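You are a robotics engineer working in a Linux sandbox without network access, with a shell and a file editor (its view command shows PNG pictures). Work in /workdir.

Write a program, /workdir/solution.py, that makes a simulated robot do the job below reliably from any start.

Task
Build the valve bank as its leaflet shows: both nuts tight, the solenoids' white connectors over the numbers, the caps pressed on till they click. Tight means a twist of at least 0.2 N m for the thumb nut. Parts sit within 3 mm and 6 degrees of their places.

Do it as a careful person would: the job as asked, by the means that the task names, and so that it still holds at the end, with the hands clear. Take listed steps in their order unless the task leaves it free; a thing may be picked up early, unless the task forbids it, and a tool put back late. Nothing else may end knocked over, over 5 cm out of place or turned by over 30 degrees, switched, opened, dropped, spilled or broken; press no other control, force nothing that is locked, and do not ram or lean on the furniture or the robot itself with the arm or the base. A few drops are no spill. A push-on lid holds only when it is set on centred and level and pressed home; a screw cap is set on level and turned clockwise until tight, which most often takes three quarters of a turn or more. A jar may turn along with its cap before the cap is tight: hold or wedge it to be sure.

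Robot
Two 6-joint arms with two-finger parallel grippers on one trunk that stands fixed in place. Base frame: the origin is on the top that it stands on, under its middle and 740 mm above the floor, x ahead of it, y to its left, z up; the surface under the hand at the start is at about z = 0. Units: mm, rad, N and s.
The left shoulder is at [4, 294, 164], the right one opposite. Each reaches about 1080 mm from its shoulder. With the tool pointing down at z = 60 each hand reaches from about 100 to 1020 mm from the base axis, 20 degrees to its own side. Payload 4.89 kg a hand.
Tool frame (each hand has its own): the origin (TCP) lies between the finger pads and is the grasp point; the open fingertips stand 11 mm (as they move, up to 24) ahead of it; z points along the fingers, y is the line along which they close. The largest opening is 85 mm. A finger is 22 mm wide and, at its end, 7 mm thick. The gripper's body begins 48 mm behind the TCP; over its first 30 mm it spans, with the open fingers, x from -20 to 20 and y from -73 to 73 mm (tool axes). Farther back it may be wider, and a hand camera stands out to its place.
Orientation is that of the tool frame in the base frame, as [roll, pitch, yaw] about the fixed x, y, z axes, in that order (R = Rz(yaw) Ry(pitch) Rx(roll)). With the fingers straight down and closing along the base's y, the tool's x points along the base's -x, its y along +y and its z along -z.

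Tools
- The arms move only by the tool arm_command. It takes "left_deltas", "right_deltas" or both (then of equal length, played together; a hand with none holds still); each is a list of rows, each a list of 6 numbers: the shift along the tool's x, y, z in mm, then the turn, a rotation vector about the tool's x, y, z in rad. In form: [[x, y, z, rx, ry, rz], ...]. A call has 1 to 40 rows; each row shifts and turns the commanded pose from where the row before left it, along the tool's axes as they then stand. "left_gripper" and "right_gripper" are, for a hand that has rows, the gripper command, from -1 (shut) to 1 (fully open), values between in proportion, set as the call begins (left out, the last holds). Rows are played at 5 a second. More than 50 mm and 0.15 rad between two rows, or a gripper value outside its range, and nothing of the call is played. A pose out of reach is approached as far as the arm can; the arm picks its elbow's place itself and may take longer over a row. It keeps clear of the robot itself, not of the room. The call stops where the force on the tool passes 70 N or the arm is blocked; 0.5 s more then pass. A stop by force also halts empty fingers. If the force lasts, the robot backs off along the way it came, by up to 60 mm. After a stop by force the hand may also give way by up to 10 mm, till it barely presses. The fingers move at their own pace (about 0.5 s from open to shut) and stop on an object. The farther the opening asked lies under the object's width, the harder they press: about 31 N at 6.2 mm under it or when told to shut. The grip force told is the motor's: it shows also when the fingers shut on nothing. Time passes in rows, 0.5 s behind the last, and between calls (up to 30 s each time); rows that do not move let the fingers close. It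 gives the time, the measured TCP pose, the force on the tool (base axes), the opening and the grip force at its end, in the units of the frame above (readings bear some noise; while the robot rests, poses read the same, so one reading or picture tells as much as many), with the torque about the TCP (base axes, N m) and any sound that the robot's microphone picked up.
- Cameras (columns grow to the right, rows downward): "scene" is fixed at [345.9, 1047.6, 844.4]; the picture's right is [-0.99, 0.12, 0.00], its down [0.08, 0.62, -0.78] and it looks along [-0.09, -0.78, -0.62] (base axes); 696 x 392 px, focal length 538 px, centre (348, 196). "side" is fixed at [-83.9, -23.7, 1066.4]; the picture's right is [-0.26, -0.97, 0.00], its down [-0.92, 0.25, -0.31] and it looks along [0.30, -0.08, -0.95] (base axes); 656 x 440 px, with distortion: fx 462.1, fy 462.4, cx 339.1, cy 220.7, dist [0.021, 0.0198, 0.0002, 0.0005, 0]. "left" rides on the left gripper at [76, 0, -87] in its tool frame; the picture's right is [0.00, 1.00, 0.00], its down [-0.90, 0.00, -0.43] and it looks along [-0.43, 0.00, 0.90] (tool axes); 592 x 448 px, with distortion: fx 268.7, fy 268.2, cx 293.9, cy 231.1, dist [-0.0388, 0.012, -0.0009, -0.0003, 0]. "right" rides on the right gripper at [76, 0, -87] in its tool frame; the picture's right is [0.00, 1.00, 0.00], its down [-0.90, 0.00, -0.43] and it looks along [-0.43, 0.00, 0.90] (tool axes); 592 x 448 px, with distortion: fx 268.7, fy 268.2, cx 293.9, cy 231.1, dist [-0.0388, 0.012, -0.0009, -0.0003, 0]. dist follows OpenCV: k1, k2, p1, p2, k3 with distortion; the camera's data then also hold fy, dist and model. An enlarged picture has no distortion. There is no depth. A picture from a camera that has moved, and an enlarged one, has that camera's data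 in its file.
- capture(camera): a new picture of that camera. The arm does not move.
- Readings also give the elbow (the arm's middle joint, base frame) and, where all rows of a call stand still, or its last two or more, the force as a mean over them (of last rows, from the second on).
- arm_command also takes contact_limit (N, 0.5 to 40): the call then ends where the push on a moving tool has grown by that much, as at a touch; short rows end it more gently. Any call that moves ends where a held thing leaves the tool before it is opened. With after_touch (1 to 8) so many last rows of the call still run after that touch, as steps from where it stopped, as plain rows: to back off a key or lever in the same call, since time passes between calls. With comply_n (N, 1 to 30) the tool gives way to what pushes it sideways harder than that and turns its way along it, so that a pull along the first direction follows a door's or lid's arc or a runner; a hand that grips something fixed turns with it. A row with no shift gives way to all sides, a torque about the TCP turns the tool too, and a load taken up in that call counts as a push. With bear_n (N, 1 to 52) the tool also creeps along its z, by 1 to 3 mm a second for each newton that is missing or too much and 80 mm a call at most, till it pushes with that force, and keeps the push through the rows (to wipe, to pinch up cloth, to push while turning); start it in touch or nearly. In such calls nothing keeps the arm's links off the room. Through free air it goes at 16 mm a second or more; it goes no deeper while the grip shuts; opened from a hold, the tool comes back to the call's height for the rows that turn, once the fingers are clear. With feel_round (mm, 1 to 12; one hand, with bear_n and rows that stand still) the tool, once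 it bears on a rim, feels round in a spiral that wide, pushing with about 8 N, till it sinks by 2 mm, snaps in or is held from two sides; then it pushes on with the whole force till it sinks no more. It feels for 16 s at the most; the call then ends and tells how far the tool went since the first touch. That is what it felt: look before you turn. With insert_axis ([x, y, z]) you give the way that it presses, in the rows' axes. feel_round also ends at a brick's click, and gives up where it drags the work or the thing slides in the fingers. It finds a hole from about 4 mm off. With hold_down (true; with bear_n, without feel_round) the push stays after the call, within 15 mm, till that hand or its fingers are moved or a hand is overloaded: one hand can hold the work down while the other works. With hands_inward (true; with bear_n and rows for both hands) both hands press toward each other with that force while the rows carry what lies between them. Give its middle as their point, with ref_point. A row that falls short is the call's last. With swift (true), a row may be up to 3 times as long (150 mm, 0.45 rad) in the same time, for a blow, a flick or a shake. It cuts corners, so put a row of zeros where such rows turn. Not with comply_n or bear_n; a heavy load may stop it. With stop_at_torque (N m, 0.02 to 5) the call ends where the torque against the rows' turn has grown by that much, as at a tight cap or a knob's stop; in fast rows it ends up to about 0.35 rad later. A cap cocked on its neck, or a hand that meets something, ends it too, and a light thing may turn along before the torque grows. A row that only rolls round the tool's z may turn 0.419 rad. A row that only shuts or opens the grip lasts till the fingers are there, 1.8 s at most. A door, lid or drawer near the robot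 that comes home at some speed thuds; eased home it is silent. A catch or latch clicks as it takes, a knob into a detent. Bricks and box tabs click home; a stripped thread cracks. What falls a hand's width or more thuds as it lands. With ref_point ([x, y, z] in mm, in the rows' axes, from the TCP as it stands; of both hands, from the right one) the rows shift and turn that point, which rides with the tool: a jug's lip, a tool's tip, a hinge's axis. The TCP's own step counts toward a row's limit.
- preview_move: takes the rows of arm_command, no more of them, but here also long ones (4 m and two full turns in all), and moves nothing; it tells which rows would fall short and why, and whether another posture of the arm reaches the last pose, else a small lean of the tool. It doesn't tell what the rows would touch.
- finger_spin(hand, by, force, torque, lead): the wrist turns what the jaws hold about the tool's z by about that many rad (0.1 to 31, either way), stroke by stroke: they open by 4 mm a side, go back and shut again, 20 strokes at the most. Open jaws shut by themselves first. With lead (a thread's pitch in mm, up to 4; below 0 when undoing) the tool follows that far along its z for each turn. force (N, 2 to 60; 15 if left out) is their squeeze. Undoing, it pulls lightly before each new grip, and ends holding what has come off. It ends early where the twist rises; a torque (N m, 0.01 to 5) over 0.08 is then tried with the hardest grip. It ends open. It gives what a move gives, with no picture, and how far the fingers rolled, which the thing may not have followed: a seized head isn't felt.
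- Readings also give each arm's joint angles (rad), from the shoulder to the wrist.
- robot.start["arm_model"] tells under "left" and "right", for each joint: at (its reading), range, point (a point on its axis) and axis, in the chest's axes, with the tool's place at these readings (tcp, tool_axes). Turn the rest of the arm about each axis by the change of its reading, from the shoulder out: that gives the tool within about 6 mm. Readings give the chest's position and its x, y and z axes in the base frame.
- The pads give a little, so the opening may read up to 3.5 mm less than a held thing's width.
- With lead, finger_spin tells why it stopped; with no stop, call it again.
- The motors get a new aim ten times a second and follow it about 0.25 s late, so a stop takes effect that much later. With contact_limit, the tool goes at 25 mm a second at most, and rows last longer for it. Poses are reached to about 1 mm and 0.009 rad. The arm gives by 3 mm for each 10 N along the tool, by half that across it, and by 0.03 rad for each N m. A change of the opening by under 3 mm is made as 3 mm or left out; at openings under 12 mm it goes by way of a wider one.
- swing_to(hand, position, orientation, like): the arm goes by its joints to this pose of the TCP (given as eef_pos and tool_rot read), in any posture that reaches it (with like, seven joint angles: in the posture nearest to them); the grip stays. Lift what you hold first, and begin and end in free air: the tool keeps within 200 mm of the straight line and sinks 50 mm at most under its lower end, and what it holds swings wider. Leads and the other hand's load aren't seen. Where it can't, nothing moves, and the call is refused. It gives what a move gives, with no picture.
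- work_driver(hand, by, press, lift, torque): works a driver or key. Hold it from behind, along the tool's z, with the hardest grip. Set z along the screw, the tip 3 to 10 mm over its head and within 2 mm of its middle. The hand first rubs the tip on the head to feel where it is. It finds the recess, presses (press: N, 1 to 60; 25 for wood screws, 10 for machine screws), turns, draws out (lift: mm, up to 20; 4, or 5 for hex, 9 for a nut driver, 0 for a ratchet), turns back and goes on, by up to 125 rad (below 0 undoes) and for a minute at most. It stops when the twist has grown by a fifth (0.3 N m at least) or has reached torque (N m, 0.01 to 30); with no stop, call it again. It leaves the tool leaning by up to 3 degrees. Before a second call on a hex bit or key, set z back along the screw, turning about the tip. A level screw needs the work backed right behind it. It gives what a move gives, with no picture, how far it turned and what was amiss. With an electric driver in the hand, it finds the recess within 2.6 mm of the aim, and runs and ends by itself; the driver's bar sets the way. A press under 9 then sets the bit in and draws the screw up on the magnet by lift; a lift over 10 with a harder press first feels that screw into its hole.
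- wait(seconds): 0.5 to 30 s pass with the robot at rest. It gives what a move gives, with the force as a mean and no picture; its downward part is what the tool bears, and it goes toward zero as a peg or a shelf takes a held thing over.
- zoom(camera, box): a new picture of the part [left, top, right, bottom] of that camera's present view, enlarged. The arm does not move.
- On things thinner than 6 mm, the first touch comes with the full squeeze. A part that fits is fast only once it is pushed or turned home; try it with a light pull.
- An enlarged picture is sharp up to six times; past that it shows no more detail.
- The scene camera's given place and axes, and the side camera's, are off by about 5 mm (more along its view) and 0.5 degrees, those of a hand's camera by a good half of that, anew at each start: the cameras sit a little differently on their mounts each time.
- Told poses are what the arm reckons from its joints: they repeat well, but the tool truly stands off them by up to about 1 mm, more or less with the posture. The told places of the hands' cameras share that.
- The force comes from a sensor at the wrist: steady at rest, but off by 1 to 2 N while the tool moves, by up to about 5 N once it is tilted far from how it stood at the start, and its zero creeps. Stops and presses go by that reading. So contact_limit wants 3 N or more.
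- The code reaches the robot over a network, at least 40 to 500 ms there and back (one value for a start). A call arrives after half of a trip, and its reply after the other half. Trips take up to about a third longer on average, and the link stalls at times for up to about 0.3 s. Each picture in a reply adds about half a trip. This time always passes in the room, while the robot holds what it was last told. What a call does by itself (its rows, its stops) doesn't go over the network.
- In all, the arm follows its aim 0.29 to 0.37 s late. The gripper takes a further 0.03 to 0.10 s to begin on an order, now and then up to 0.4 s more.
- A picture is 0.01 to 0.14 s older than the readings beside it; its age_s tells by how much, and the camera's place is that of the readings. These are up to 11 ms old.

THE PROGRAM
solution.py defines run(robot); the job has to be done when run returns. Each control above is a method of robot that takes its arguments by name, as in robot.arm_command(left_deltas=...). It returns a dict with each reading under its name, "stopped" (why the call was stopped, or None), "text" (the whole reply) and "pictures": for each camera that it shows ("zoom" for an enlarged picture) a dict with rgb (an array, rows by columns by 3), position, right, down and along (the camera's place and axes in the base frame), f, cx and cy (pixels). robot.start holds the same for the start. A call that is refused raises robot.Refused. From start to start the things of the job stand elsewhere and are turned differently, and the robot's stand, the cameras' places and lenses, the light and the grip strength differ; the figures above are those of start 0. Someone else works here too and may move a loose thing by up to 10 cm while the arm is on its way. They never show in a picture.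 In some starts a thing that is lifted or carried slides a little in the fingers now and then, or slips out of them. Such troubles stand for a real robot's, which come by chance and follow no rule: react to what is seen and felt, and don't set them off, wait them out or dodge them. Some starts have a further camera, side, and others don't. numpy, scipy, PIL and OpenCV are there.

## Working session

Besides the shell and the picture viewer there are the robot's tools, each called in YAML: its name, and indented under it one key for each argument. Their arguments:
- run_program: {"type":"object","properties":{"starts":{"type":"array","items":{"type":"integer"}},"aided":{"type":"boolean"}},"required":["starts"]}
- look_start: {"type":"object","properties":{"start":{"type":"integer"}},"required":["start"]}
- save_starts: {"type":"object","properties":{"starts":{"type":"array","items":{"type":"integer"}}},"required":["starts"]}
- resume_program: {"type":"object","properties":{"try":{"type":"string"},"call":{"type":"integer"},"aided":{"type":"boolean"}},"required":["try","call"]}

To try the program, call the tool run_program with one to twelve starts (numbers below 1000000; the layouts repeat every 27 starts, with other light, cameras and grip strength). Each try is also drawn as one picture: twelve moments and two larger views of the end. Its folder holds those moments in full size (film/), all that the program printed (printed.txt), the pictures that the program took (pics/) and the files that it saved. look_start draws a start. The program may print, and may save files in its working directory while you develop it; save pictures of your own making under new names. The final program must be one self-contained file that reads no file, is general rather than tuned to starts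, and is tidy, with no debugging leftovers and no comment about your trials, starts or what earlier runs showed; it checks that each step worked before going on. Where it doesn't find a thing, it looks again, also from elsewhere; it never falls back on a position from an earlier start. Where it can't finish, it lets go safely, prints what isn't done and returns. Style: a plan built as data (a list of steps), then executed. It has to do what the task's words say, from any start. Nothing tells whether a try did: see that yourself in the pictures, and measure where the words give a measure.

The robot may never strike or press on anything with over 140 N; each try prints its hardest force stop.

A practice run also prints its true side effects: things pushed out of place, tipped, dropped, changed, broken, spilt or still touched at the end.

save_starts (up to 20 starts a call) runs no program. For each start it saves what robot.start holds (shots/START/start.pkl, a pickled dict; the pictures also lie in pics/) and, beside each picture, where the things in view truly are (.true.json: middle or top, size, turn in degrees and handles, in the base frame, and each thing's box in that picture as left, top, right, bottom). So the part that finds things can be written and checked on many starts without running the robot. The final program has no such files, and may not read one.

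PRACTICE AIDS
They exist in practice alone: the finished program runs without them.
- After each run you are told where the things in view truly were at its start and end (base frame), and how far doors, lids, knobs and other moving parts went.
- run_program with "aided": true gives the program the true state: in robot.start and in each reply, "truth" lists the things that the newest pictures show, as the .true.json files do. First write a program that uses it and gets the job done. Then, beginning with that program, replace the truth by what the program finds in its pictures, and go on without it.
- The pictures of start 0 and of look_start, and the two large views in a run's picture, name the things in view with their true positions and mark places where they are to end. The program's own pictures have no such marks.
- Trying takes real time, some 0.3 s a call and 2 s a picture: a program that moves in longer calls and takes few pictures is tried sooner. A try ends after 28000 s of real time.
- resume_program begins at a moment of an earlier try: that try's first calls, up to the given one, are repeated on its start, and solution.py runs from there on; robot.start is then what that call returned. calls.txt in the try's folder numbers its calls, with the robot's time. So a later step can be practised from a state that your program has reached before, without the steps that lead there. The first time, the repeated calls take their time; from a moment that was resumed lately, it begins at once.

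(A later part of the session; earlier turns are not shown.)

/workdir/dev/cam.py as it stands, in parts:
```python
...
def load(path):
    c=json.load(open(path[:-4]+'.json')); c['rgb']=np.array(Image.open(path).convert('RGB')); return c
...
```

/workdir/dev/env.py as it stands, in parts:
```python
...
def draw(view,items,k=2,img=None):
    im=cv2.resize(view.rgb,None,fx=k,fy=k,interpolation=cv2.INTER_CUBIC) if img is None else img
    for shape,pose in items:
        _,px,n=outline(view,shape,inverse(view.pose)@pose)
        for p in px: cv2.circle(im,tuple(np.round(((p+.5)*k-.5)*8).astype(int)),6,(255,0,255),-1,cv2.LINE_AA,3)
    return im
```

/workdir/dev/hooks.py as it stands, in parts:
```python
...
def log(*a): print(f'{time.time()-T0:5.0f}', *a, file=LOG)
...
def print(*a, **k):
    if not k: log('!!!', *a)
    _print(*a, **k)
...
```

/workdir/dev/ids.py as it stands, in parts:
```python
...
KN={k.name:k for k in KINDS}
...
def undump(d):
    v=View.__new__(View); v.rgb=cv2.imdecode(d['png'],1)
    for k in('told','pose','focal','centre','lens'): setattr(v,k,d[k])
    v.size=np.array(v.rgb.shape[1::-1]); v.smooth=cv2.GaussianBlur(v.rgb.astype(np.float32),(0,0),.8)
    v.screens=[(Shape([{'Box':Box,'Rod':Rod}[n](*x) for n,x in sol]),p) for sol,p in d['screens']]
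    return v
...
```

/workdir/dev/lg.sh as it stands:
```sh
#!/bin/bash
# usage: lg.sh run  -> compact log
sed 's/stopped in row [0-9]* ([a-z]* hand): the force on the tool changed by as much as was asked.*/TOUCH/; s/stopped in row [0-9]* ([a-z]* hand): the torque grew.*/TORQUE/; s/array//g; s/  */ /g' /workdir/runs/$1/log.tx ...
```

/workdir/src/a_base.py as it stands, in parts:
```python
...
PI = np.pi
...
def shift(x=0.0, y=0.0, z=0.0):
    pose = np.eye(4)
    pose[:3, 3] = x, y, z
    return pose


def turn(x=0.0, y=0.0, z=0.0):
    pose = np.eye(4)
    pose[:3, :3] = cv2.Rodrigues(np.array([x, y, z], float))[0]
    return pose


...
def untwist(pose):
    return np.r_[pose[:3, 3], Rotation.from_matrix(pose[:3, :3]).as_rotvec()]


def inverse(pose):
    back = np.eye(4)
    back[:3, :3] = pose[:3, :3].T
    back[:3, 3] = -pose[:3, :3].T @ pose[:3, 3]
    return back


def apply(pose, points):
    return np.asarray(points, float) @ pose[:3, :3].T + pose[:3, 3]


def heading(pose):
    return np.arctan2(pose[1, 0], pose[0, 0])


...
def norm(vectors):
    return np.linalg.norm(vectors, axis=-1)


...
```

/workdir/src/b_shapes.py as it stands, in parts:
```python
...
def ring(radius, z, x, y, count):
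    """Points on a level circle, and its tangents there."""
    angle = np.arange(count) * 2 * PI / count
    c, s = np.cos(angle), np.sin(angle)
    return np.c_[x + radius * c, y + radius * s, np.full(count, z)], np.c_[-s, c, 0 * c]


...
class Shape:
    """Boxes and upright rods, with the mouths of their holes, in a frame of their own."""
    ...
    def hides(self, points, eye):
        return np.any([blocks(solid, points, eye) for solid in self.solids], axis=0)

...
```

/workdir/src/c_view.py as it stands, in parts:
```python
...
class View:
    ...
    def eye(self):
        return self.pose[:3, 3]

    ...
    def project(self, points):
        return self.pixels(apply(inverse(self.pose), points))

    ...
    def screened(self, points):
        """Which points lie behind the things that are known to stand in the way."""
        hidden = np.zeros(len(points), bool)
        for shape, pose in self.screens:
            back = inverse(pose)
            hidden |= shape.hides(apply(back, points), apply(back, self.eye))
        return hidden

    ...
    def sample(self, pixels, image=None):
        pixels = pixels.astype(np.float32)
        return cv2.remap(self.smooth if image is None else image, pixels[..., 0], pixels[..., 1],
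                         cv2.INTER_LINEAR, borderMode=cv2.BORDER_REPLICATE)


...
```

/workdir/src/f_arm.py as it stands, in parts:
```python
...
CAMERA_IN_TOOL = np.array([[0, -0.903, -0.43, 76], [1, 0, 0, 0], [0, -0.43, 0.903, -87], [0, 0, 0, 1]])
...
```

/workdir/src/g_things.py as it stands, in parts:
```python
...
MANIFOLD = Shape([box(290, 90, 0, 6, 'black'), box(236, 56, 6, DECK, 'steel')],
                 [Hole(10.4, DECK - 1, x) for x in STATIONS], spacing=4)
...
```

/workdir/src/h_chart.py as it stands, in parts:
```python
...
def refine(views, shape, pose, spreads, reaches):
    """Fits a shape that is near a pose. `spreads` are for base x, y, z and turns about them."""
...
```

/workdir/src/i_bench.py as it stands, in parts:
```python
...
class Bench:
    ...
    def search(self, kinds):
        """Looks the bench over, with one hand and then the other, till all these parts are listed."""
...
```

```bash
cd /workdir && dev/lg.sh 022_start5 | awk '/DONE cartridge into bore 2/,/DONE cartridge into bore 3/' | cut -c1-150 | head -50; dev/lg.sh 022_start5 | awk '/DONE thumb nut 2/,0' | head -12; cat dev/ids.py; cat tmp/i3.py
```

```text
 320 [121] === DONE cartridge into bore 2 t 185.4
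 327 id 25 brass [ 70. -39.] -> ('cartridge', ([ 69.9, -40.2, 38.5]), 0, 0, 1.52)
 360 id 26 brass [ 69. -42.] -> ('cartridge', ([ 70.4, -41.6, 38.5]), 0, 0, 1.22)
 370 id 27 brass [ 70. -39.] -> ('cartridge', ([ 69.7, -40.2, 38.5]), 0, 0, 1.45)
 398 id 28 brass [ 69. -42.] -> ('cartridge', ([ 70.3, -41.5, 38.5]), 0, 0, 1.2)
 405 id 29 brass [ 70. -39.] -> ('cartridge', ([ 69.6, -40.2, 38.5]), 0, 0, 1.51)
 414 !!! cartridge into bore 3: no cartridge is found where it was seen
 428 id 30 brass [ 69. -41.] -> ('cartridge', ([ 70.2, -41.2, 38.5]), 0, 0, 1.19)
 437 id 31 brass [ 70. -40.] -> ('cartridge', ([ 69.6, -40.3, 38.5]), 0, 0, 1.52)
 458 id 32 brass [ 69. -42.] -> ('cartridge', ([ 70.4, -41.4, 38.5]), 0, 0, 1.21)
 465 id 33 brass [ 70. -39.] -> ('cartridge', ([ 69.6, -40.1, 38.5]), 0, 0, 1.5)
 491 id 34 brass [ 69. -42.] -> ('cartridge', ([ 70.3, -41.6, 38.5]), 0, 0, 1.23)
 499 id 35 brass [ 70. -39.] -> ('cartridge', ([ 69.8, -40.3, 38.5]), 0, 0, 1.51)
 512 !!! cartridge into bore 3: no cartridge is found where it was seen
 528 id 36 brass [ 69. -42.] -> ('cartridge', ([ 70.4, -41.5, 38.5]), 0, 0, 1.18)
 537 id 37 brass [ 70. -39.] -> ('cartridge', ([ 69.8, -40.3, 38.5]), 0, 0, 1.53)
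 564 id 38 brass [ 69. -42.] -> ('cartridge', ([ 70.3, -41.5, 38.5]), 0, 0, 1.18)
 574 id 39 brass [ 70. -39.] -> ('cartridge', ([ 69.7, -40.1, 38.5]), 0, 0, 1.49)
 602 id 40 brass [ 69. -42.] -> ('cartridge', ([ 70.4, -41.4, 38.5]), 0, 0, 1.18)
 612 id 41 brass [ 70. -39.] -> ('cartridge', ([ 69.7, -40.1, 38.5]), 0, 0, 1.54)
 625 !!! cartridge into bore 3: no cartridge is found where it was seen
 640 id 42 brass [ 69. -42.] -> ('cartridge', ([ 70.5, -41.8, 38.5]), 0, 0, 1.2)
 650 id 43 brass [ 70. -39.] -> ('cartridge', ([ 69.6, -39.9, 38.5]), 0, 0, 1.53)
 659 id 44 brass [ 70. -39.] -> ('cartridge', ([ 69.6, -40.1, 38.5]), 0, 0, 1.22)
 666 [248] near045 right cartridge w 12 lean 0.17 relay [ 69.4 -39.52 0. ] fit [-0.24 0.58 0. ] s 0.78 shows 0.74 true (([-1.4, -1.5, 0.5]), -97.0, 0)
 674 [252] gripped046 w 12.0 g 34.8 fit [0.09 1.5 0. ] s 0.71 off [-1.11 -1.19 1. ] slide [ 0.92 -0.1 -1.55] [-0.4 -4.3 0.1] s 0.83 n 114 true (([-1.5
 692 [256] gauge047 w 12.0 slide [ 0.83 1.06 -1.52] [-0.5 -3.5 0. ] s 0.72 n 105 true (([ 0.9, 1.9, -0.1]), 67.0, 1)
 705 [259] TOUCH
 713 id 48 brass [ 298. -307.] -> ('cartridge', ([ 297.3, -305.9, 38.5]), 0, 0, 1.43)
 719 [267] near049 right cartridge w 12 lean 0.00 [ 297.03 -306.13 0. ] fit [-0.27 -0.24 0. ] s 0.76 shows 0.93 true (([-1. , 1.1, 0.5]), 67.0, 0)
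 726 [272] gripped050 w 12.0 g 34.8 fit [ 0.17 -0.37 -0. ] s 0.65 off [-0.8 -0.01 0.1 ] slide [-0.36 -0.01 0.6 ] [-0.2 -1.3 -0. ] s 0.69 n 105 true ((
 743 [277] gauge051 w 12.0 slide [-1.54 -0.47 -0.51] [-0.1 1.1 0. ] s 0.65 n 92 true (([-1.1, -1.5, -0.1]), -113.0, 1)
 744 [278] manifold052 [ 205.79 -102.75 -0. ] [-0.08 -0.18 -0. ] s 0.77 180
 748 [280] left 33.4 tcp [ 205.9 -155.6 109.8] F [0.2, 0.0, -0.5] Tz 0.01 w 12.0 g 34.7 q5 -0.96
 750 [281] TOUCH
 753 [282] left 14.5 tcp [ 205.1 -154.8 90.9] F [-0.8, 3.6, 1.0] Tz 0.01 w 12.0 g 34.5 q5 -0.96
 768 [283] stopped in row 5 (right hand): it sank and bears again, or is held from two sides; the commanded pose is now the measured one 
 768 [283] left 0.1 tcp [ 204.4 -153.3 76.5] F [0.1, -0.5, 1.0] Tz 0.0 w 12.0 g 34.5 q5 -0.96
 773 [286] confirm053 [-0.22 0.53 1.01] yaw -0.0 s 0.78 182 true (([-1.9, -0.2, 0.5]), -112.0, 0)
 773 [286] === DONE cartridge into bore 3 t 470.2
 1361 [435] === DONE thumb nut 2 tight t 761.1
 1375 id 72 red [ 179. -390.] -> None
 1387 id 73 red [ 171. -392.] -> ('red solenoid', ([ 181.2, -387.2, 16. ]), 0, 111, 1.42)
 1399 id 74 red [ 179. -390.] -> None
 1409 id 75 red [ 172. -392.] -> ('red solenoid', ([ 181.4, -387.1, 16. ]), 0, 111, 1.42)
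 1419 id 76 red [ 178. -389.] -> None
 1430 id 77 red [ 171. -392.] -> ('red solenoid', ([ 181.2, -386.8, 16. ]), 0, 111, 1.43)
 1442 id 78 red [ 178. -390.] -> None
 1453 id 79 red [ 172. -392.] -> ('red solenoid', ([ 181.4, -387. , 16. ]), 0, 111, 1.44)
 1464 id 80 red [ 179. -390.] -> None
 1474 id 81 red [ 171. -393.] -> ('red solenoid', ([ 181. , -387.4, 16. ]), 0, 111, 1.41)
 1484 id 82 red [ 178. -390.] -> None
exec(open('/workdir/dev/sv.py').read())
import pickle,re
KN={k.name:k for k in KINDS}
TN={'valve cartridge':'cartridge','solenoid cap':'cap','cartridge rack':'rack'}
def undump(d):
    v=View.__new__(View); v.rgb=cv2.imdecode(d['png'],1)
    for k in('told','pose','focal','centre','lens'): setattr(v,k,d[k])
    v.size=np.array(v.rgb.shape[1::-1]); v.smooth=cv2.GaussianBlur(v.rgb.astype(np.float32),(0,0),.8)
    v.screens=[(Shape([{'Box':Box,'Rod':Rod}[n](*x) for n,x in sol]),p) for sol,p in d['screens']]
    return v
def case(f):
    d=pickle.load(open(f,'rb')); v=undump(d['view']); c=Chart(v,d['top'],d['white'])
    colour=KN[d['options'][0][0]].colour; cs=kindred(colour); p=c.point(d['cell'],12)
    opts=[(k,l) for k in KINDS if k.colour in cs for l in sorted({l for n,l in d['options']})]
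    v.screens=[(sh,P) for sh,P in v.screens if not(sh.solids[0].colour in cs and sh.radius<130 and sh.solids[0].colour!='any' and len(sh.solids)<5 and norm(apply(P,sh.middle)[:2]-p[:2])<40)]; c=Chart(v,d['top'],d['white'])
    bl=c.blobs(cs,5,80); cell=min(bl,key=lambda x:norm(x-d['cell'])) if bl else d['cell']
    T=[(TN.get(t['name'],t['name']),np.array(t['centre']),t['yaw'],t['tilt']) for t in d['truth'] or []]
    T=[t for t in T if t[0] in KN and KN[t[0]].colour in cs]
    t=min(T,key=lambda t:norm(t[1][:2]-p[:2])) if T else None
    if t and norm(t[1][:2]-p[:2])>(45 if colour not in('blue','tan') else 120): t=None
    return c,cell,opts,t
def judge(part,t):
    if part is None or t is None: return part is None and t is None,0,0,0
    n,ctr,yaw,tilt=t; d=norm(ctr[:2]-part.middle[:2]); ti=np.degrees(np.arccos(part.pose[2,2].clip(-1,1)))
    dy=np.degrees(wrap(heading(part.pose)-np.radians(yaw))) if 'sol' in n and tilt<10 else 0
    if 'sol' in n: tilt=min(tilt,180-tilt); ti=min(ti,180-ti)
    return n==part.kind.name and d<6 and abs(ti-tilt)<14 and abs(dy)<10 and abs(ctr[2]-part.middle[2])<3.5,d,ti,dy
exec(open('/workdir/dev/ids.py').read())
ims=[]
for f in sys.argv[1:]:
    c,cell,opts,t=case('/workdir/runs/'+f+'.pkl'); v=c.view
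    gx=norm(np.sqrt(v.smooth+8)[:,2:]-np.sqrt(v.smooth+8)[:,:-2]); print(f,c.white,np.median(gx).round(3),[l for k,l in opts])
    ims.append(np.vstack([cv2.resize(v.rgb,(300,227)),cv2.resize(show(c)[100:700,100:700],(300,300))]))
cv2.imwrite('/workdir/tmp/a.png',np.hstack(ims)[...,::-1])
```

```bash
cd /workdir && export OMP_NUM_THREADS=1; python3 tmp/i3.py 022_start5/id072 022_start5/id073 022_start5/id025 022_start5/id026; cat > tmp/g1.py <<'EOF'
exec(open('/workdir/dev/ids.py').read())
ims=[]
for f in sys.argv[1:]:
    d=pickle.load(open('/workdir/runs/'+f+'.pkl','rb')); v=undump(d['view']); k=KN[d['kind']]
    P=d['tool']@d['held'] if d['held'] is not None else d['place']
    ims.append(draw(v,[(k.shape,P)],1))
n=3
while len(ims)%n: ims.append(ims[0]*0)
cv2.imwrite('/workdir/tmp/b.png',np.vstack([np.hstack(ims[i:i+n]) for i in range(0,len(ims),n)])[...,::-1])
EOF
python3 tmp/g1.py 022_start0/gripped015 022_start0/gauge016 022_start3/gauge028 022_start0/gripped039 022_start0/gauge040 022_start3/gauge040
```

```text
022_start5/id072 [168.09 191.29 153.3 ] 0.044 [0.0]
022_start5/id073 [171.33 192.12 155.1 ] 0.045 [0.0]
022_start5/id025 [168.42 178.92 140.38] 0.12 [0.0, 0.0, 0.0]
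022_start5/id026 [175.33 185.28 147.31] 0.113 [0.0, 0.0, 0.0]
```

View /workdir/tmp/a.png

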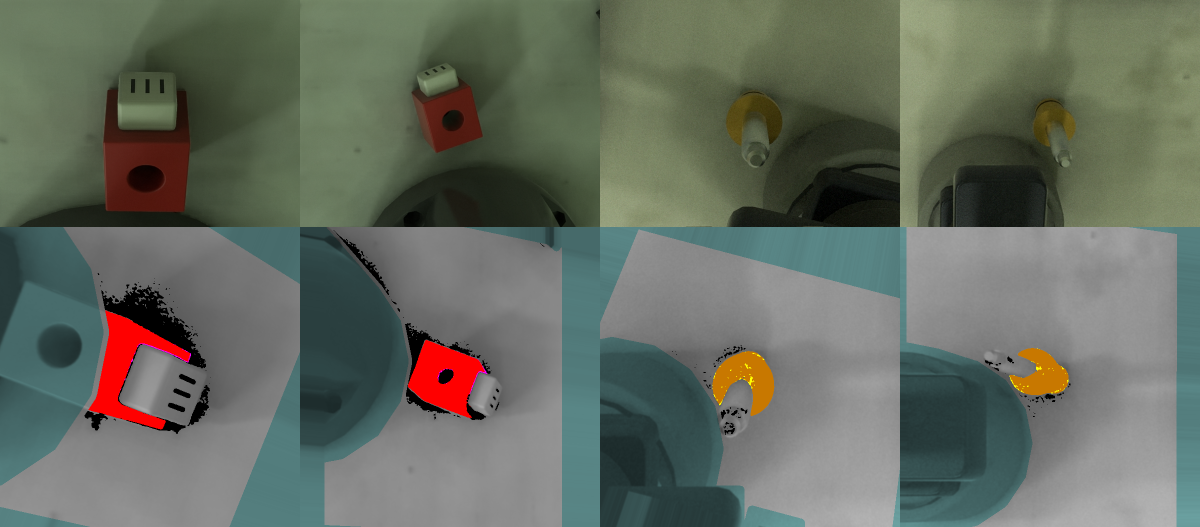

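View /workdir/tmp/b.png

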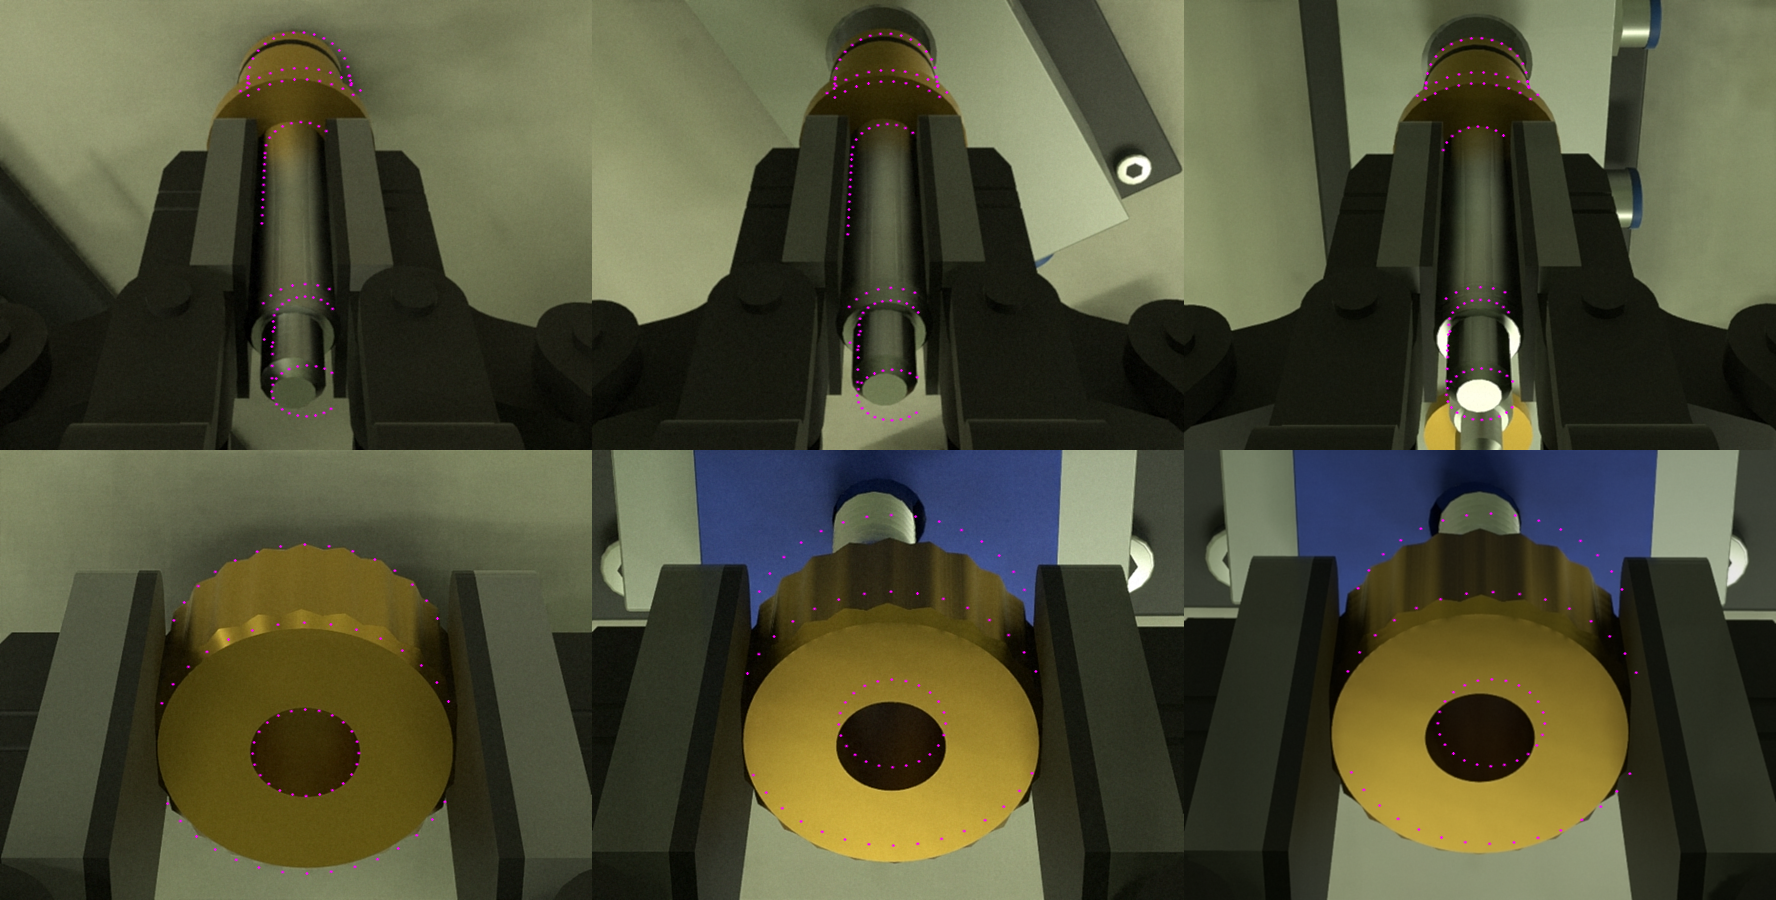

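```bash
cd /workdir && export OMP_NUM_THREADS=1; cat > tmp/g2.py <<'EOF'
exec(open('/workdir/dev/ids.py').read())
np.set_printoptions(suppress=True,precision=2,linewidth=200)
for run in ('022_start0','022_start3','022_start5','022_start8'):
  L=open(f'/workdir/runs/{run}/log.txt').read()
  rows={'left':[],'right':[]}; arm='right'
  for f in sorted(glob.glob(f'/workdir/runs/{run}/[gnm]*.pkl'),key=lambda f:f[-7:])[:70]:
    d=pickle.load(open(f,'rb')); tag=os.path.basename(f)[:-4]
    m=re.search(tag+r' (left|right)',L)
    if m: arm=m.group(1)
    T=d['tool']; C=d['view']['told']; N=T@CAMERA_IN_TOOL
    err=None
    if tag.startswith('near'):
        k=KN[d['kind']]; c=apply(d['place'],k.shape.middle); t=min(d['truth'],key=lambda t:norm(t['centre']-c)); err=t['centre']-c
    rows[arm].append((T,C[:3,3]-N[:3,3],untwist(C@inverse(N))[3:],err))
  for arm,R in rows.items():
    if len(R)<5: continue
    A=np.vstack([np.hstack([T[:3,:2],np.eye(3)]) for T,_,_,_ in R]); y=np.concatenate([r[1] for r in R]); s=np.linalg.lstsq(A,y,rcond=None)[0]
    y2=np.concatenate([r[2] for r in R])*1000; s2=np.linalg.lstsq(A,y2,rcond=None)[0]
    print(run,arm,len(R),'tool-fixed',s[:2],'base-fixed',s[2:],'res %.2f'%np.std(A@s-y),'| rot',s2.round(1),'res %.2f'%np.std(A@s2-y2),'| true-est',np.mean([r[3] for r in R if r[3] is not None],0))
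EOF
python3 tmp/g2.py; cat runs/022_start0/pics/$(ls runs/022_start0/pics | grep json | grep -v true | sed -n 30p)
```

```text
022_start0 left 54 tool-fixed [ 0.38 -0.02] base-fixed [ 0.13  0.92 -0.86] res 0.18 | rot [ 0.2 -0.4  1.2  0.6 -0.9] res 0.68 | true-est [-0.35 -1.25  0.  ]
022_start0 right 16 tool-fixed [ 0.35 -0.07] base-fixed [-0.45 -0.2  -1.1 ] res 0.15 | rot [ 0.  -0.7  1.   0.8 -1. ] res 0.55 | true-est [-0.07  0.05  0.37]
022_start3 left 39 tool-fixed [ 0.29 -0.06] base-fixed [ 0.46  0.75 -0.85] res 0.20 | rot [-0.5 -0.5 -1.7 -0.1  0. ] res 0.69 | true-est [-0.93 -0.65  0.  ]
022_start3 right 16 tool-fixed [ 0.13 -0.04] base-fixed [-0.77 -0.25 -1.16] res 0.16 | rot [ 0.3  0.1 -0.9  0.9 -0.1] res 0.49 | true-est [ 0.18 -0.26  0.37]
022_start5 left 8 tool-fixed [0.39 0.2 ] base-fixed [-0.35 -0.59 -0.76] res 0.13 | rot [ 0.4 -0.3  0.3  0.2  1.1] res 0.26 | true-est [ 0.58  0.02 -0.  ]
022_start5 right 19 tool-fixed [ 0.27 -0.01] base-fixed [ 0.34 -0.1  -0.82] res 0.16 | rot [-0.2 -0.4 -0.3 -0.   1.5] res 0.66 | true-est [-1.28 -0.47  0.4 ]
022_start8 left 51 tool-fixed [0.23 0.05] base-fixed [-1.16  0.42 -0.92] res 0.16 | rot [ 0.1 -0.6 -0.5  0.7 -0.4] res 0.75 | true-est [ 1.07 -0.51  0.  ]
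022_start8 right 19 tool-fixed [0.3  0.07] base-fixed [ 0.2 -0.7 -1.2] res 0.18 | rot [-0.  -0.6 -0.8  0.5 -0.2] res 0.57 | true-est [0.17 0.01 1.6 ]
{"position": [305.8, -53.6, 516.1], "right": [-0.0023, -1.0, -0.0049], "down": [-0.9024, 0.0, 0.431], "along": [-0.431, 0.0054, -0.9024], "f": 1408.3, "cx": 644.6, "cy": 925.0, "age_s": 0.073}
```

```bash
cd /workdir && export OMP_NUM_THREADS=1; cat > tmp/g3.py <<'EOF'
exec(open('/workdir/dev/ids.py').read())
np.set_printoptions(suppress=True,precision=2,linewidth=200)
CIT=shift(76,0,-87)@turn(y=-0.4445)@turn(z=PI/2); print(np.abs(CIT-CAMERA_IN_TOOL).max())
for run in ('022_start0','022_start3','022_start5','022_start8'):
  L=open(f'/workdir/runs/{run}/log.txt').read()
  rows={'left':[],'right':[]}; arm='right'
  for f in sorted(glob.glob(f'/workdir/runs/{run}/[nm]*.pkl'),key=lambda f:f[-7:])[:40]:
    d=pickle.load(open(f,'rb')); tag=os.path.basename(f)[:-4]
    m=re.search(tag+r' (left|right)',L)
    if m: arm=m.group(1)
    if tag.startswith('man'): rows[arm].append(d)
  for arm,R in rows.items():
    if len(R)<2: continue
    out=[]
    for d in R:
        v=undump(d['view']); mount=inverse(v.told)@v.pose
        a,_=refine([v],MANIFOLD,d['place'],(2,2,0,0,0,.01),(3,2,1,.7))
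        v.pose=d['tool']@shift(.3,0,1)@CIT@mount
        b,_=refine([v],MANIFOLD,d['place'],(2,2,0,0,0,.01),(3,2,1,.7))
        out.append(np.r_[a[:2,3],b[:2,3],heading(d['tool'])])
    print(run,arm); print(np.array(out))
EOF
python3 tmp/g3.py
```

```text
0.00017421849901610997
022_start0 left
[[203.91 -52.7  203.84 -53.66  -1.57]
 [204.23 -51.73 203.81 -52.84  -1.84]]
022_start0 right
[[203.85 -53.28 204.43 -53.17  -2.1 ]
 [203.46 -53.48 203.95 -53.58  -1.57]
 [203.58 -52.89 204.11 -52.89  -1.58]
 [203.45 -53.41 204.09 -53.69  -1.58]]
022_start3 left
[[ 254.58 -103.64  253.98 -104.49   -1.57]
 [ 254.57 -102.37  254.09 -102.62   -1.57]]
022_start3 right
[[ 254.17 -103.75  255.02 -102.98   -2.35]
 [ 253.67 -103.7   254.77 -103.5    -1.57]
 [ 253.77 -103.16  254.57 -102.74   -1.58]
 [ 253.77 -103.61  254.98 -103.24   -1.57]]
022_start5 left
[[ 203.25 -104.3   203.86 -103.85   -1.57]
 [ 203.56 -103.16  204.19 -102.65   -1.84]]
022_start5 right
[[ 206.16 -102.86  205.54 -102.87   -2.09]
 [ 205.88 -102.48  205.72 -102.61   -1.57]
 [ 205.79 -102.75  205.77 -102.36   -1.56]
 [ 205.76 -102.84  205.78 -103.08   -1.57]]
022_start8 left
[[252.61  -3.12 254.17  -3.57  -1.32]
 [253.31  -2.5  254.54  -3.02  -1.58]]
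022_start8 right
[[253.64  -4.62 253.43  -4.6   -2.1 ]
 [254.13  -4.36 253.97  -3.75  -1.58]
 [254.22  -4.06 254.18  -3.28  -1.58]
 [254.3   -4.51 253.74  -4.2   -1.58]]
```

```bash
cd /workdir && for r in 0 8; do echo start $r; dev/lg.sh 022_start$r 400 | grep -E 'gauge' | sed 's/.*slide \[//; s/\] \[/ | /; s/\].*//' | awk '{printf "%s,%s,%s  ", $1,$3,$6} END {print ""}' | cut -c1-1500; dev/lg.sh 022_start$r | grep -E '!!!|left the' | sort | uniq -c | sort -rn | head -3; done; dev/lg.sh 022_start8 | grep -E 'near|left [-0-9]|DONE|!!!|confirm' | cut -c1-150 | head -34
```

```text
start 0
-1.29,0.26,1.2  0.89,-2.56,0.1  -3.25,1.31,0.8  -0.22,-1.05,0.8  -3.,1.09,2.6  0.25,0.91,3.1  -2.78,1.21,2.4  -0.22,0.64,0.5  -0.48,0.62,0.9  -0.58,0.59,0.5  -0.32,0.85,0.6  -0.55,0.66,0.6  -0.67,0.78,0.6  -0.67,0.79,0.7  -0.28,1.02,0.6  -0.33,1.02,0.5  -0.25,0.94,0.6  -0.75,0.98,0.7  -0.35,0.85,0.5  -0.49,1.02,0.5  -0.42,0.59,0.6  -0.25,0.67,0.5  -0.37,0.85,0.6  -0.41,0.63,0.6  -0.33,0.7,0.6  -0.41,0.86,0.5  -0.44,0.83,0.5  -0.42,1.07,0.5  -0.48,0.81,0.5  -0.25,0.95,0.6  -0.42,1.02,0.7  -0.39,0.95,0.6  -0.07,0.66,0.6  -0.34,-0.02,0.5  -0.39,0.96,0.6  -0.45,0.88,0.6  -0.29,0.82,0.5  -0.25,0.41,0.6  -0.6,0.78,0.5  -0.16,0.78,0.5  -0.05,0.9,0.6  -0.53,0.72,0.8  0.01,0.97,0.6  -0.05,0.53,0.7  -0.21,1.08,0.5  -0.17,0.74,0.7  -0.42,0.41,0.6  -0.54,0.88,0.4  -0.55,0.94,0.5  -0.39,1.12,0.6  -0.33,0.82,0.6  -0.29,0.83,0.6  -0.26,0.68,0.5  0.13,0.91,0.6  -0.72,0.8,0.6  -0.29,1.01,0.6  -0.19,0.49,0.6  -0.16,0.95,0.6  -0.43,0.96,0.6  -0.59,0.69,0.6  -0.5,0.75,0.7  -0.4,1.19,0.5  -0.35,0.75,0.5  0.05,1.03,0.5  -0.32,1.02,0.5  -0.65,0.96,0.6  -0.9,0.79,0.6  0.09,0.85,0.6  -0.22,0.7,0.6  -0.33,1.01,0.5  -0.97,0.34,0.4  
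      1  4038 !!! red solenoid onto station 1: no red solenoid can be got into a good grip
      1  3709 !!! red solenoid onto station 1: no red solenoid can be got into a good grip
      1  3350 !!! red solenoid onto station 1: no red solenoid can be got into a good grip
start 8
-0.74,1.84,1.  2.46,-4.06,-2.6  -1.7,1.78,0.1  -0.78,0.33,1.1  0.67,-1.02,0.4  -2.38,1.82,2.  -1.58,0.9,1.9  0.41,-0.08,0.2  -0.51,0.56,0.4  0.07,0.68,0.4  -0.37,0.5,0.3  -0.25,0.41,0.4  -0.45,0.62,0.4  -0.24,0.49,0.4  -0.63,0.41,0.3  -0.61,0.58,0.3  0.03,0.56,0.4  -0.24,0.28,0.4  -0.55,0.83,0.3  -0.65,0.47,0.4  0.22,0.2,0.4  0.06,0.72,0.3  -0.46,0.29,0.3  -0.17,0.5,0.4  -0.5,0.53,0.5  -0.24,0.54,0.3  -0.48,0.38,0.2  -0.4,0.59,0.4  -0.32,0.6,0.4  -0.49,0.3,0.3  -0.37,0.61,0.4  -0.4,0.48,0.3  -0.71,-0.27,0.5  -0.39,0.78,0.3  -0.19,0.56,0.4  0.08,0.48,0.2  -0.55,0.69,0.4  -0.33,0.43,0.4  -0.04,0.52,0.4  -0.48,0.59,0.4  -0.57,0.41,0.3  -0.65,0.52,0.5  -0.38,0.97,0.4  -0.32,0.63,0.3  -0.57,0.45,0.3  -0.45,0.56,0.3  -0.13,-0.43,0.4  -0.19,0.37,0.4  -0.01,0.47,0.4  0.,0.59,0.4  -0.33,0.51,0.3  -0.14,0.85,0.5  -0.72,0.57,0.4  -0.43,0.79,0.3  -0.19,0.33,0.3  -0.6,0.37,0.6  -0.74,0.63,0.3  -0.21,0.38,0.4  0.03,0.55,0.3  -0.08,0.75,0.7  -0.61,0.62,0.3  -0.19,0.51,0.3  0.01,0.16,0.4  -0.19,0.75,0.4  -0.25,0.46,0.4  -0.3,0.56,0.4  -0.72,0.57,0.3  -0.45,0.56,0.4  -0.02,0.69,0.3  -0.08,0.29,0.4  -0.38,0.15,0.4  
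      1  3994 !!! red solenoid onto station 1: no red solenoid can be got into a good grip
      1  3672 !!! red solenoid onto station 1: no red solenoid can be got into a good grip
      1  3323 !!! red solenoid onto station 1: no red solenoid can be got into a good grip
 165 [67] near014 right cartridge w 12 lean 0.00 [ 93.38 139.09 0. ] fit [-0.43 0.24 0. ] s 0.82 shows 0.91 true (([0.6, 0.9, 0.5]), -157.0, 0)
 203 [81] left 33.3 tcp [253.3 45.3 109.4] F [-0.4, 0.1, -1.1] Tz 0.0 w 12.0 g 30.7 q5 -0.13
 209 [84] left 23.5 tcp [253.5 45.5 99.9] F [0.9, 0.3, 5.5] Tz 0.01 w 12.0 g 30.5 q5 -0.13
 221 [85] left 0.5 tcp [254.8 49.1 76.5] F [0.0, -0.4, 0.9] Tz 0.01 w 12.0 g 30.7 q5 -0.13
 226 [88] confirm018 [0.07 0.12 0.43] yaw 0.0 s 0.79 180 true (([0. , 1.3, 0.5]), 83.0, 0)
 226 [88] === DONE cartridge into bore 1 t 126.6
 239 [94] near020 right cartridge w 12 lean 0.00 [221.14 141.82 0. ] fit [-0.36 1.73 0. ] s 0.40 shows 0.93 true (([ 0.9, -2.8, 6.5]), -103.0, 0)
 269 [111] left 32.5 tcp [253.9 -4. 113.3] F [-0.6, -0.5, -1.2] Tz -0.01 w 12.0 g 30.5 q5 -0.73
 275 [114] left 17.5 tcp [253.7 -3.8 98.5] F [-0.5, -0.3, 5.5] Tz 0.0 w 12.0 g 30.8 q5 -0.73
 287 [115] left -5.8 tcp [253.6 -0.5 75. ] F [-0.2, -0.4, 1.0] Tz 0.0 w 12.0 g 30.8 q5 -0.74
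 292 [118] confirm024 [-0.09 0.78 0.74] yaw 0.0 s 0.78 181 true (([-0.1, 1.4, 0.5]), -119.0, 0)
 292 [118] === DONE cartridge into bore 2 t 174.3
 306 [124] near026 right cartridge w 12 lean 0.17 relay [113.55 305.82 0. ] fit [-0.03 0.11 -0. ] s 0.78 shows 0.77 true (([-0.6, 0.2, 0.5]), -127.0, 
 360 [143] near030 right cartridge w 12 lean 0.00 [146.16 170.68 0. ] fit [ 0.26 0.11 -0. ] s 0.81 shows 0.92 true (([-0.2, 1.3, 0.5]), 144.0, 0)
 398 [157] left 32.4 tcp [253.7 -56.2 109. ] F [-0.1, 0.2, -1.4] Tz -0.01 w 11.7 g 30.7 q5 -0.81
 402 [159] left 16.9 tcp [253.3 -55.2 93.5] F [0.4, 2.6, 0.1] Tz 0.01 w 11.7 g 31.1 q5 -0.81
 439 [161] left -0.2 tcp [253.4 -52.6 76.7] F [3.0, -4.5, 3.5] Tz -0.03 w 11.7 g 31.4 q5 -0.81
 444 [164] confirm034 [-0.26 0.82 0.13] yaw 0.0 s 0.80 181 true (([0.1, 2.1, 0.5]), -124.0, 0)
 444 [164] === DONE cartridge into bore 3 t 263.9
 455 [170] near036 right clamp bar w 36 lean 0.00 [227.9 309.55 14. ] fit [-0.06 0.39 -0. ] s 0.97 shows 0.96 true (([ 0.1, 0.4, -0. ]), -89.0, 0)
 485 [183] left 59.4 tcp [254.1 -5.2 134. ] F [0.1, 0.2, -1.5] Tz -0.01 w 35.9 g 30.8 q5 -0.73
 504 [186] left 0.2 tcp [254.3 -4.7 75.1] F [-0.7, -0.6, 3.2] Tz 0.0 w 35.9 g 30.5 q5 -0.73
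 510 [189] confirm040 [ 0.49 -0.64 0.29] yaw 0.0 s 0.96 249 true (([0.7, 0.4, 0.3]), -90.0, 0)
 510 [189] === DONE clamp bar over the stems t 299.9
 539 [199] near042 left thumb nut w 25 lean 0.00 [ 259.36 -274.05 -0. ] fit [-0.06 -0.24 -0. ] s 0.74 shows 0.97 true (([ 0.6, -1. , 0. ]), -152.0, 0)
 586 [217] left 10.8 tcp [251.7 96. 107. ] F [0.6, -0.7, -0.4] Tz 0.02 w 25.2 g 30.4 q5 2.50
 594 [220] left 1.2 tcp [253.7 97.2 97.6] F [2.9, 2.9, 3.1] Tz 0.02 w 25.2 g 30.7 q5 2.50
 751 [260] confirm046 [-0.39 -0.2 1.21] yaw 0.0 s 0.81 94 true (([1.2, 0.3, 0.3]), -17.0, 0)
 751 [260] === DONE thumb nut 1 tight t 444.9
 766 [266] near048 left thumb nut w 25 lean 0.00 [ 254.07 -386.68 0. ] fit [ 0.27 0.11 -0. ] s 0.72 shows 0.97 true (([ 0.9, -0.3, -0. ]), -14.0, 0)
 808 [281] left 10.7 tcp [ 253.7 -102.9 106.9] F [1.0, 0.1, 0.2] Tz 0.02 w 24.4 g 31.2 q5 2.54
 817 [284] left -0.2 tcp [ 254.1 -103.1 96.2] F [0.0, 1.1, 5.8] Tz 0.04 w 24.4 g 30.9 q5 2.54
 1013 [324] confirm052 [-0.75 -0.26 0.86] yaw -0.0 s 0.75 93 true (([ 1. , -0.5, 0.3]), -39.0, 0)
 1013 [324] === DONE thumb nut 2 tight t 574.0
```

```bash
cd /workdir && export OMP_NUM_THREADS=1; cat > tmp/g4.py <<'EOF'
exec(open('/workdir/dev/ids.py').read())
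ims=[]
for f in sys.argv[1:]:
    d=pickle.load(open('/workdir/runs/'+f+'.pkl','rb')); v=undump(d['view']); k=KN[d['kind']]
    im=cv2.resize(v.rgb[:,170:420],None,fx=2,fy=2,interpolation=cv2.INTER_CUBIC)
    ims.append((255*(im/255.)**.6).astype(np.uint8))
cv2.imwrite('/workdir/tmp/b.png',np.hstack(ims)[...,::-1])
EOF
python3 tmp/g4.py 022_start0/gripped021 022_start3/gauge022 022_start8/gauge016 022_start0/near020
```

```text
(no output)
```

View /workdir/tmp/b.png

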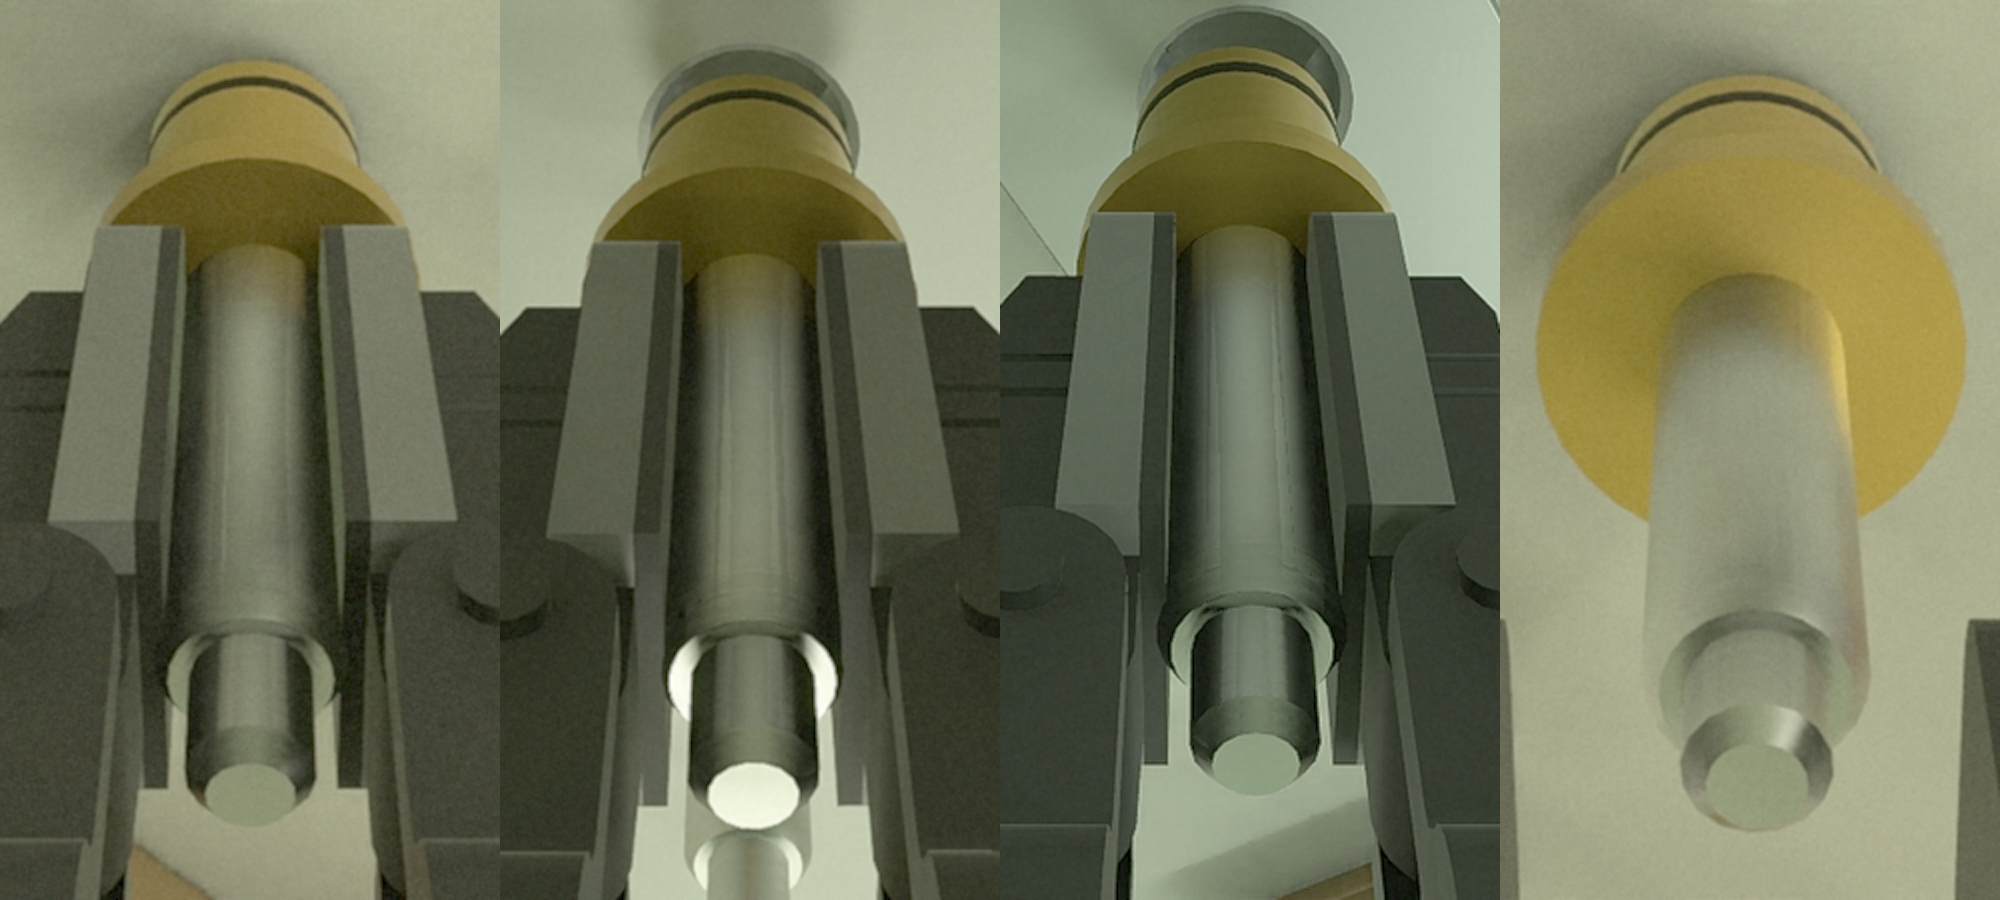

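```bash
cd /workdir && export OMP_NUM_THREADS=1; cat > tmp/g5.py <<'EOF'
exec(open('/workdir/dev/ids.py').read())
np.set_printoptions(suppress=True,precision=2,linewidth=200)
CIT=shift(76,0,-87)@turn(y=-0.4445)@turn(z=PI/2)
def cases(kind,tags=('near','gripped')):
  for run in ('022_start0','022_start3','022_start5','022_start8'):
    n=0
    for f in sorted(glob.glob(f'/workdir/runs/{run}/[ng]*.pkl'),key=lambda f:f[-7:]):
        if not os.path.basename(f).startswith(tags): continue
        d=pickle.load(open(f,'rb'))
        if d['kind']!=kind or ('8' in run[-1] and f[-7:-4] in('020','021')): continue
        v=undump(d['view']); mount=inverse(v.told)@v.pose; v.told=d['tool']@shift(.3,0,1)@CIT; v.pose=v.told@mount; n+=1
        if n<=8: yield f,d,v
def scan(kind,anchor,rs,zs):
    k=KN[kind]; acc=np.zeros((len(zs),len(rs))); cnt=acc.copy()
    for f,d,v in cases(kind):
        S=Shape(k.shape.solids,[]); S.creases=[ring(r,z,0,0,60) for r,z in anchor]; S.edges=lambda eye,S=S: (lambda p,t:(p[~S.hides(p,eye)],t[~S.hides(p,eye)]))(*(np.vstack(x) for x in zip(*S.creases)))
        P,fit=refine([v],S,d['place'],(2,2,0,0,0,0),(2,1.5,1,.7,.5,.5))
        root=np.sqrt(cv2.GaussianBlur(v.rgb.astype(np.float32),(0,0),1)+8)
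        for i,z in enumerate(zs):
            for j,r in enumerate(rs):
                p,t=ring(r,z,0,0,40); eye=apply(inverse(P),v.eye); ok=~v.screened(apply(P,p))&~k.shape.hides(p*[1.15,1.15,1]+[0,0,1.5],eye)
                if ok.sum()<6: continue
                px=v.project(apply(P,p[ok])); n=v.project(apply(P,p[ok]+.1*t[ok]))-px; n=n[:,::-1]*[1,-1]/norm(n)[:,None]
                g=norm(v.sample((px+n)[None],root)-v.sample((px-n)[None],root))[0]
                acc[i,j]+=np.sqrt(g).mean(); cnt[i,j]+=1
    return acc/np.maximum(cnt,1)
if __name__=='__main__':
  from scipy.ndimage import maximum_filter
  for kind,anchor,wins in (('cartridge',[(14,27),(6,27)],[((8,11),(-1,11)),((12.5,14.6),(21,28)),((3.4,6.6),(63,68)),((2,4.6),(74,79))]),('thumb nut',[(4.25,18)],[((10,13),(15,19)),((10,13),(4,8)),((3.5,5),(17,19))])):
    for (r0,r1),(z0,z1) in wins:
        rs=np.arange(r0,r1,.2); zs=np.arange(z0,z1,.4); A=scan(kind,anchor,rs,zs)
        pk=np.argwhere((A==maximum_filter(A,3))&(A>.6*A.max())); pk=sorted(pk,key=lambda p:-A[tuple(p)])[:7]
        print(kind,[(round(rs[j],1),round(zs[i],1),round(A[i,j],2)) for i,j in pk],flush=True)
EOF
time python3 tmp/g5.py 2>&1 | sed 's/np.float64//g'
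```

```text
cartridge [((10.0), (5.4), (1.59)), ((9.8), (4.6), (1.54)), ((10.2), (3.8), (1.54)), ((10.4), (4.6), (1.48))]
cartridge [((14.1), (27.0), (1.34))]
cartridge [((3.4), (67.8), (0.99)), ((4.0), (67.8), (0.92)), ((4.0), (66.6), (0.86)), ((4.6), (67.8), (0.84)), ((6.2), (65.8), (0.64)), ((5.8), (67.4), (0.61))]
cartridge [((2.6), (77.2), (1.37)), ((3.8), (75.6), (1.23)), ((4.0), (74.0), (0.84))]
thumb nut [((11.8), (18.2), (1.09)), ((12.6), (17.0), (0.91))]
thumb nut [((12.4), (6.4), (0.79)), ((12.6), (7.2), (0.78))]
thumb nut [((4.3), (18.2), (1.3))]
real	2m1.357s
user	1m58.644s
sys	0m0.355s
```

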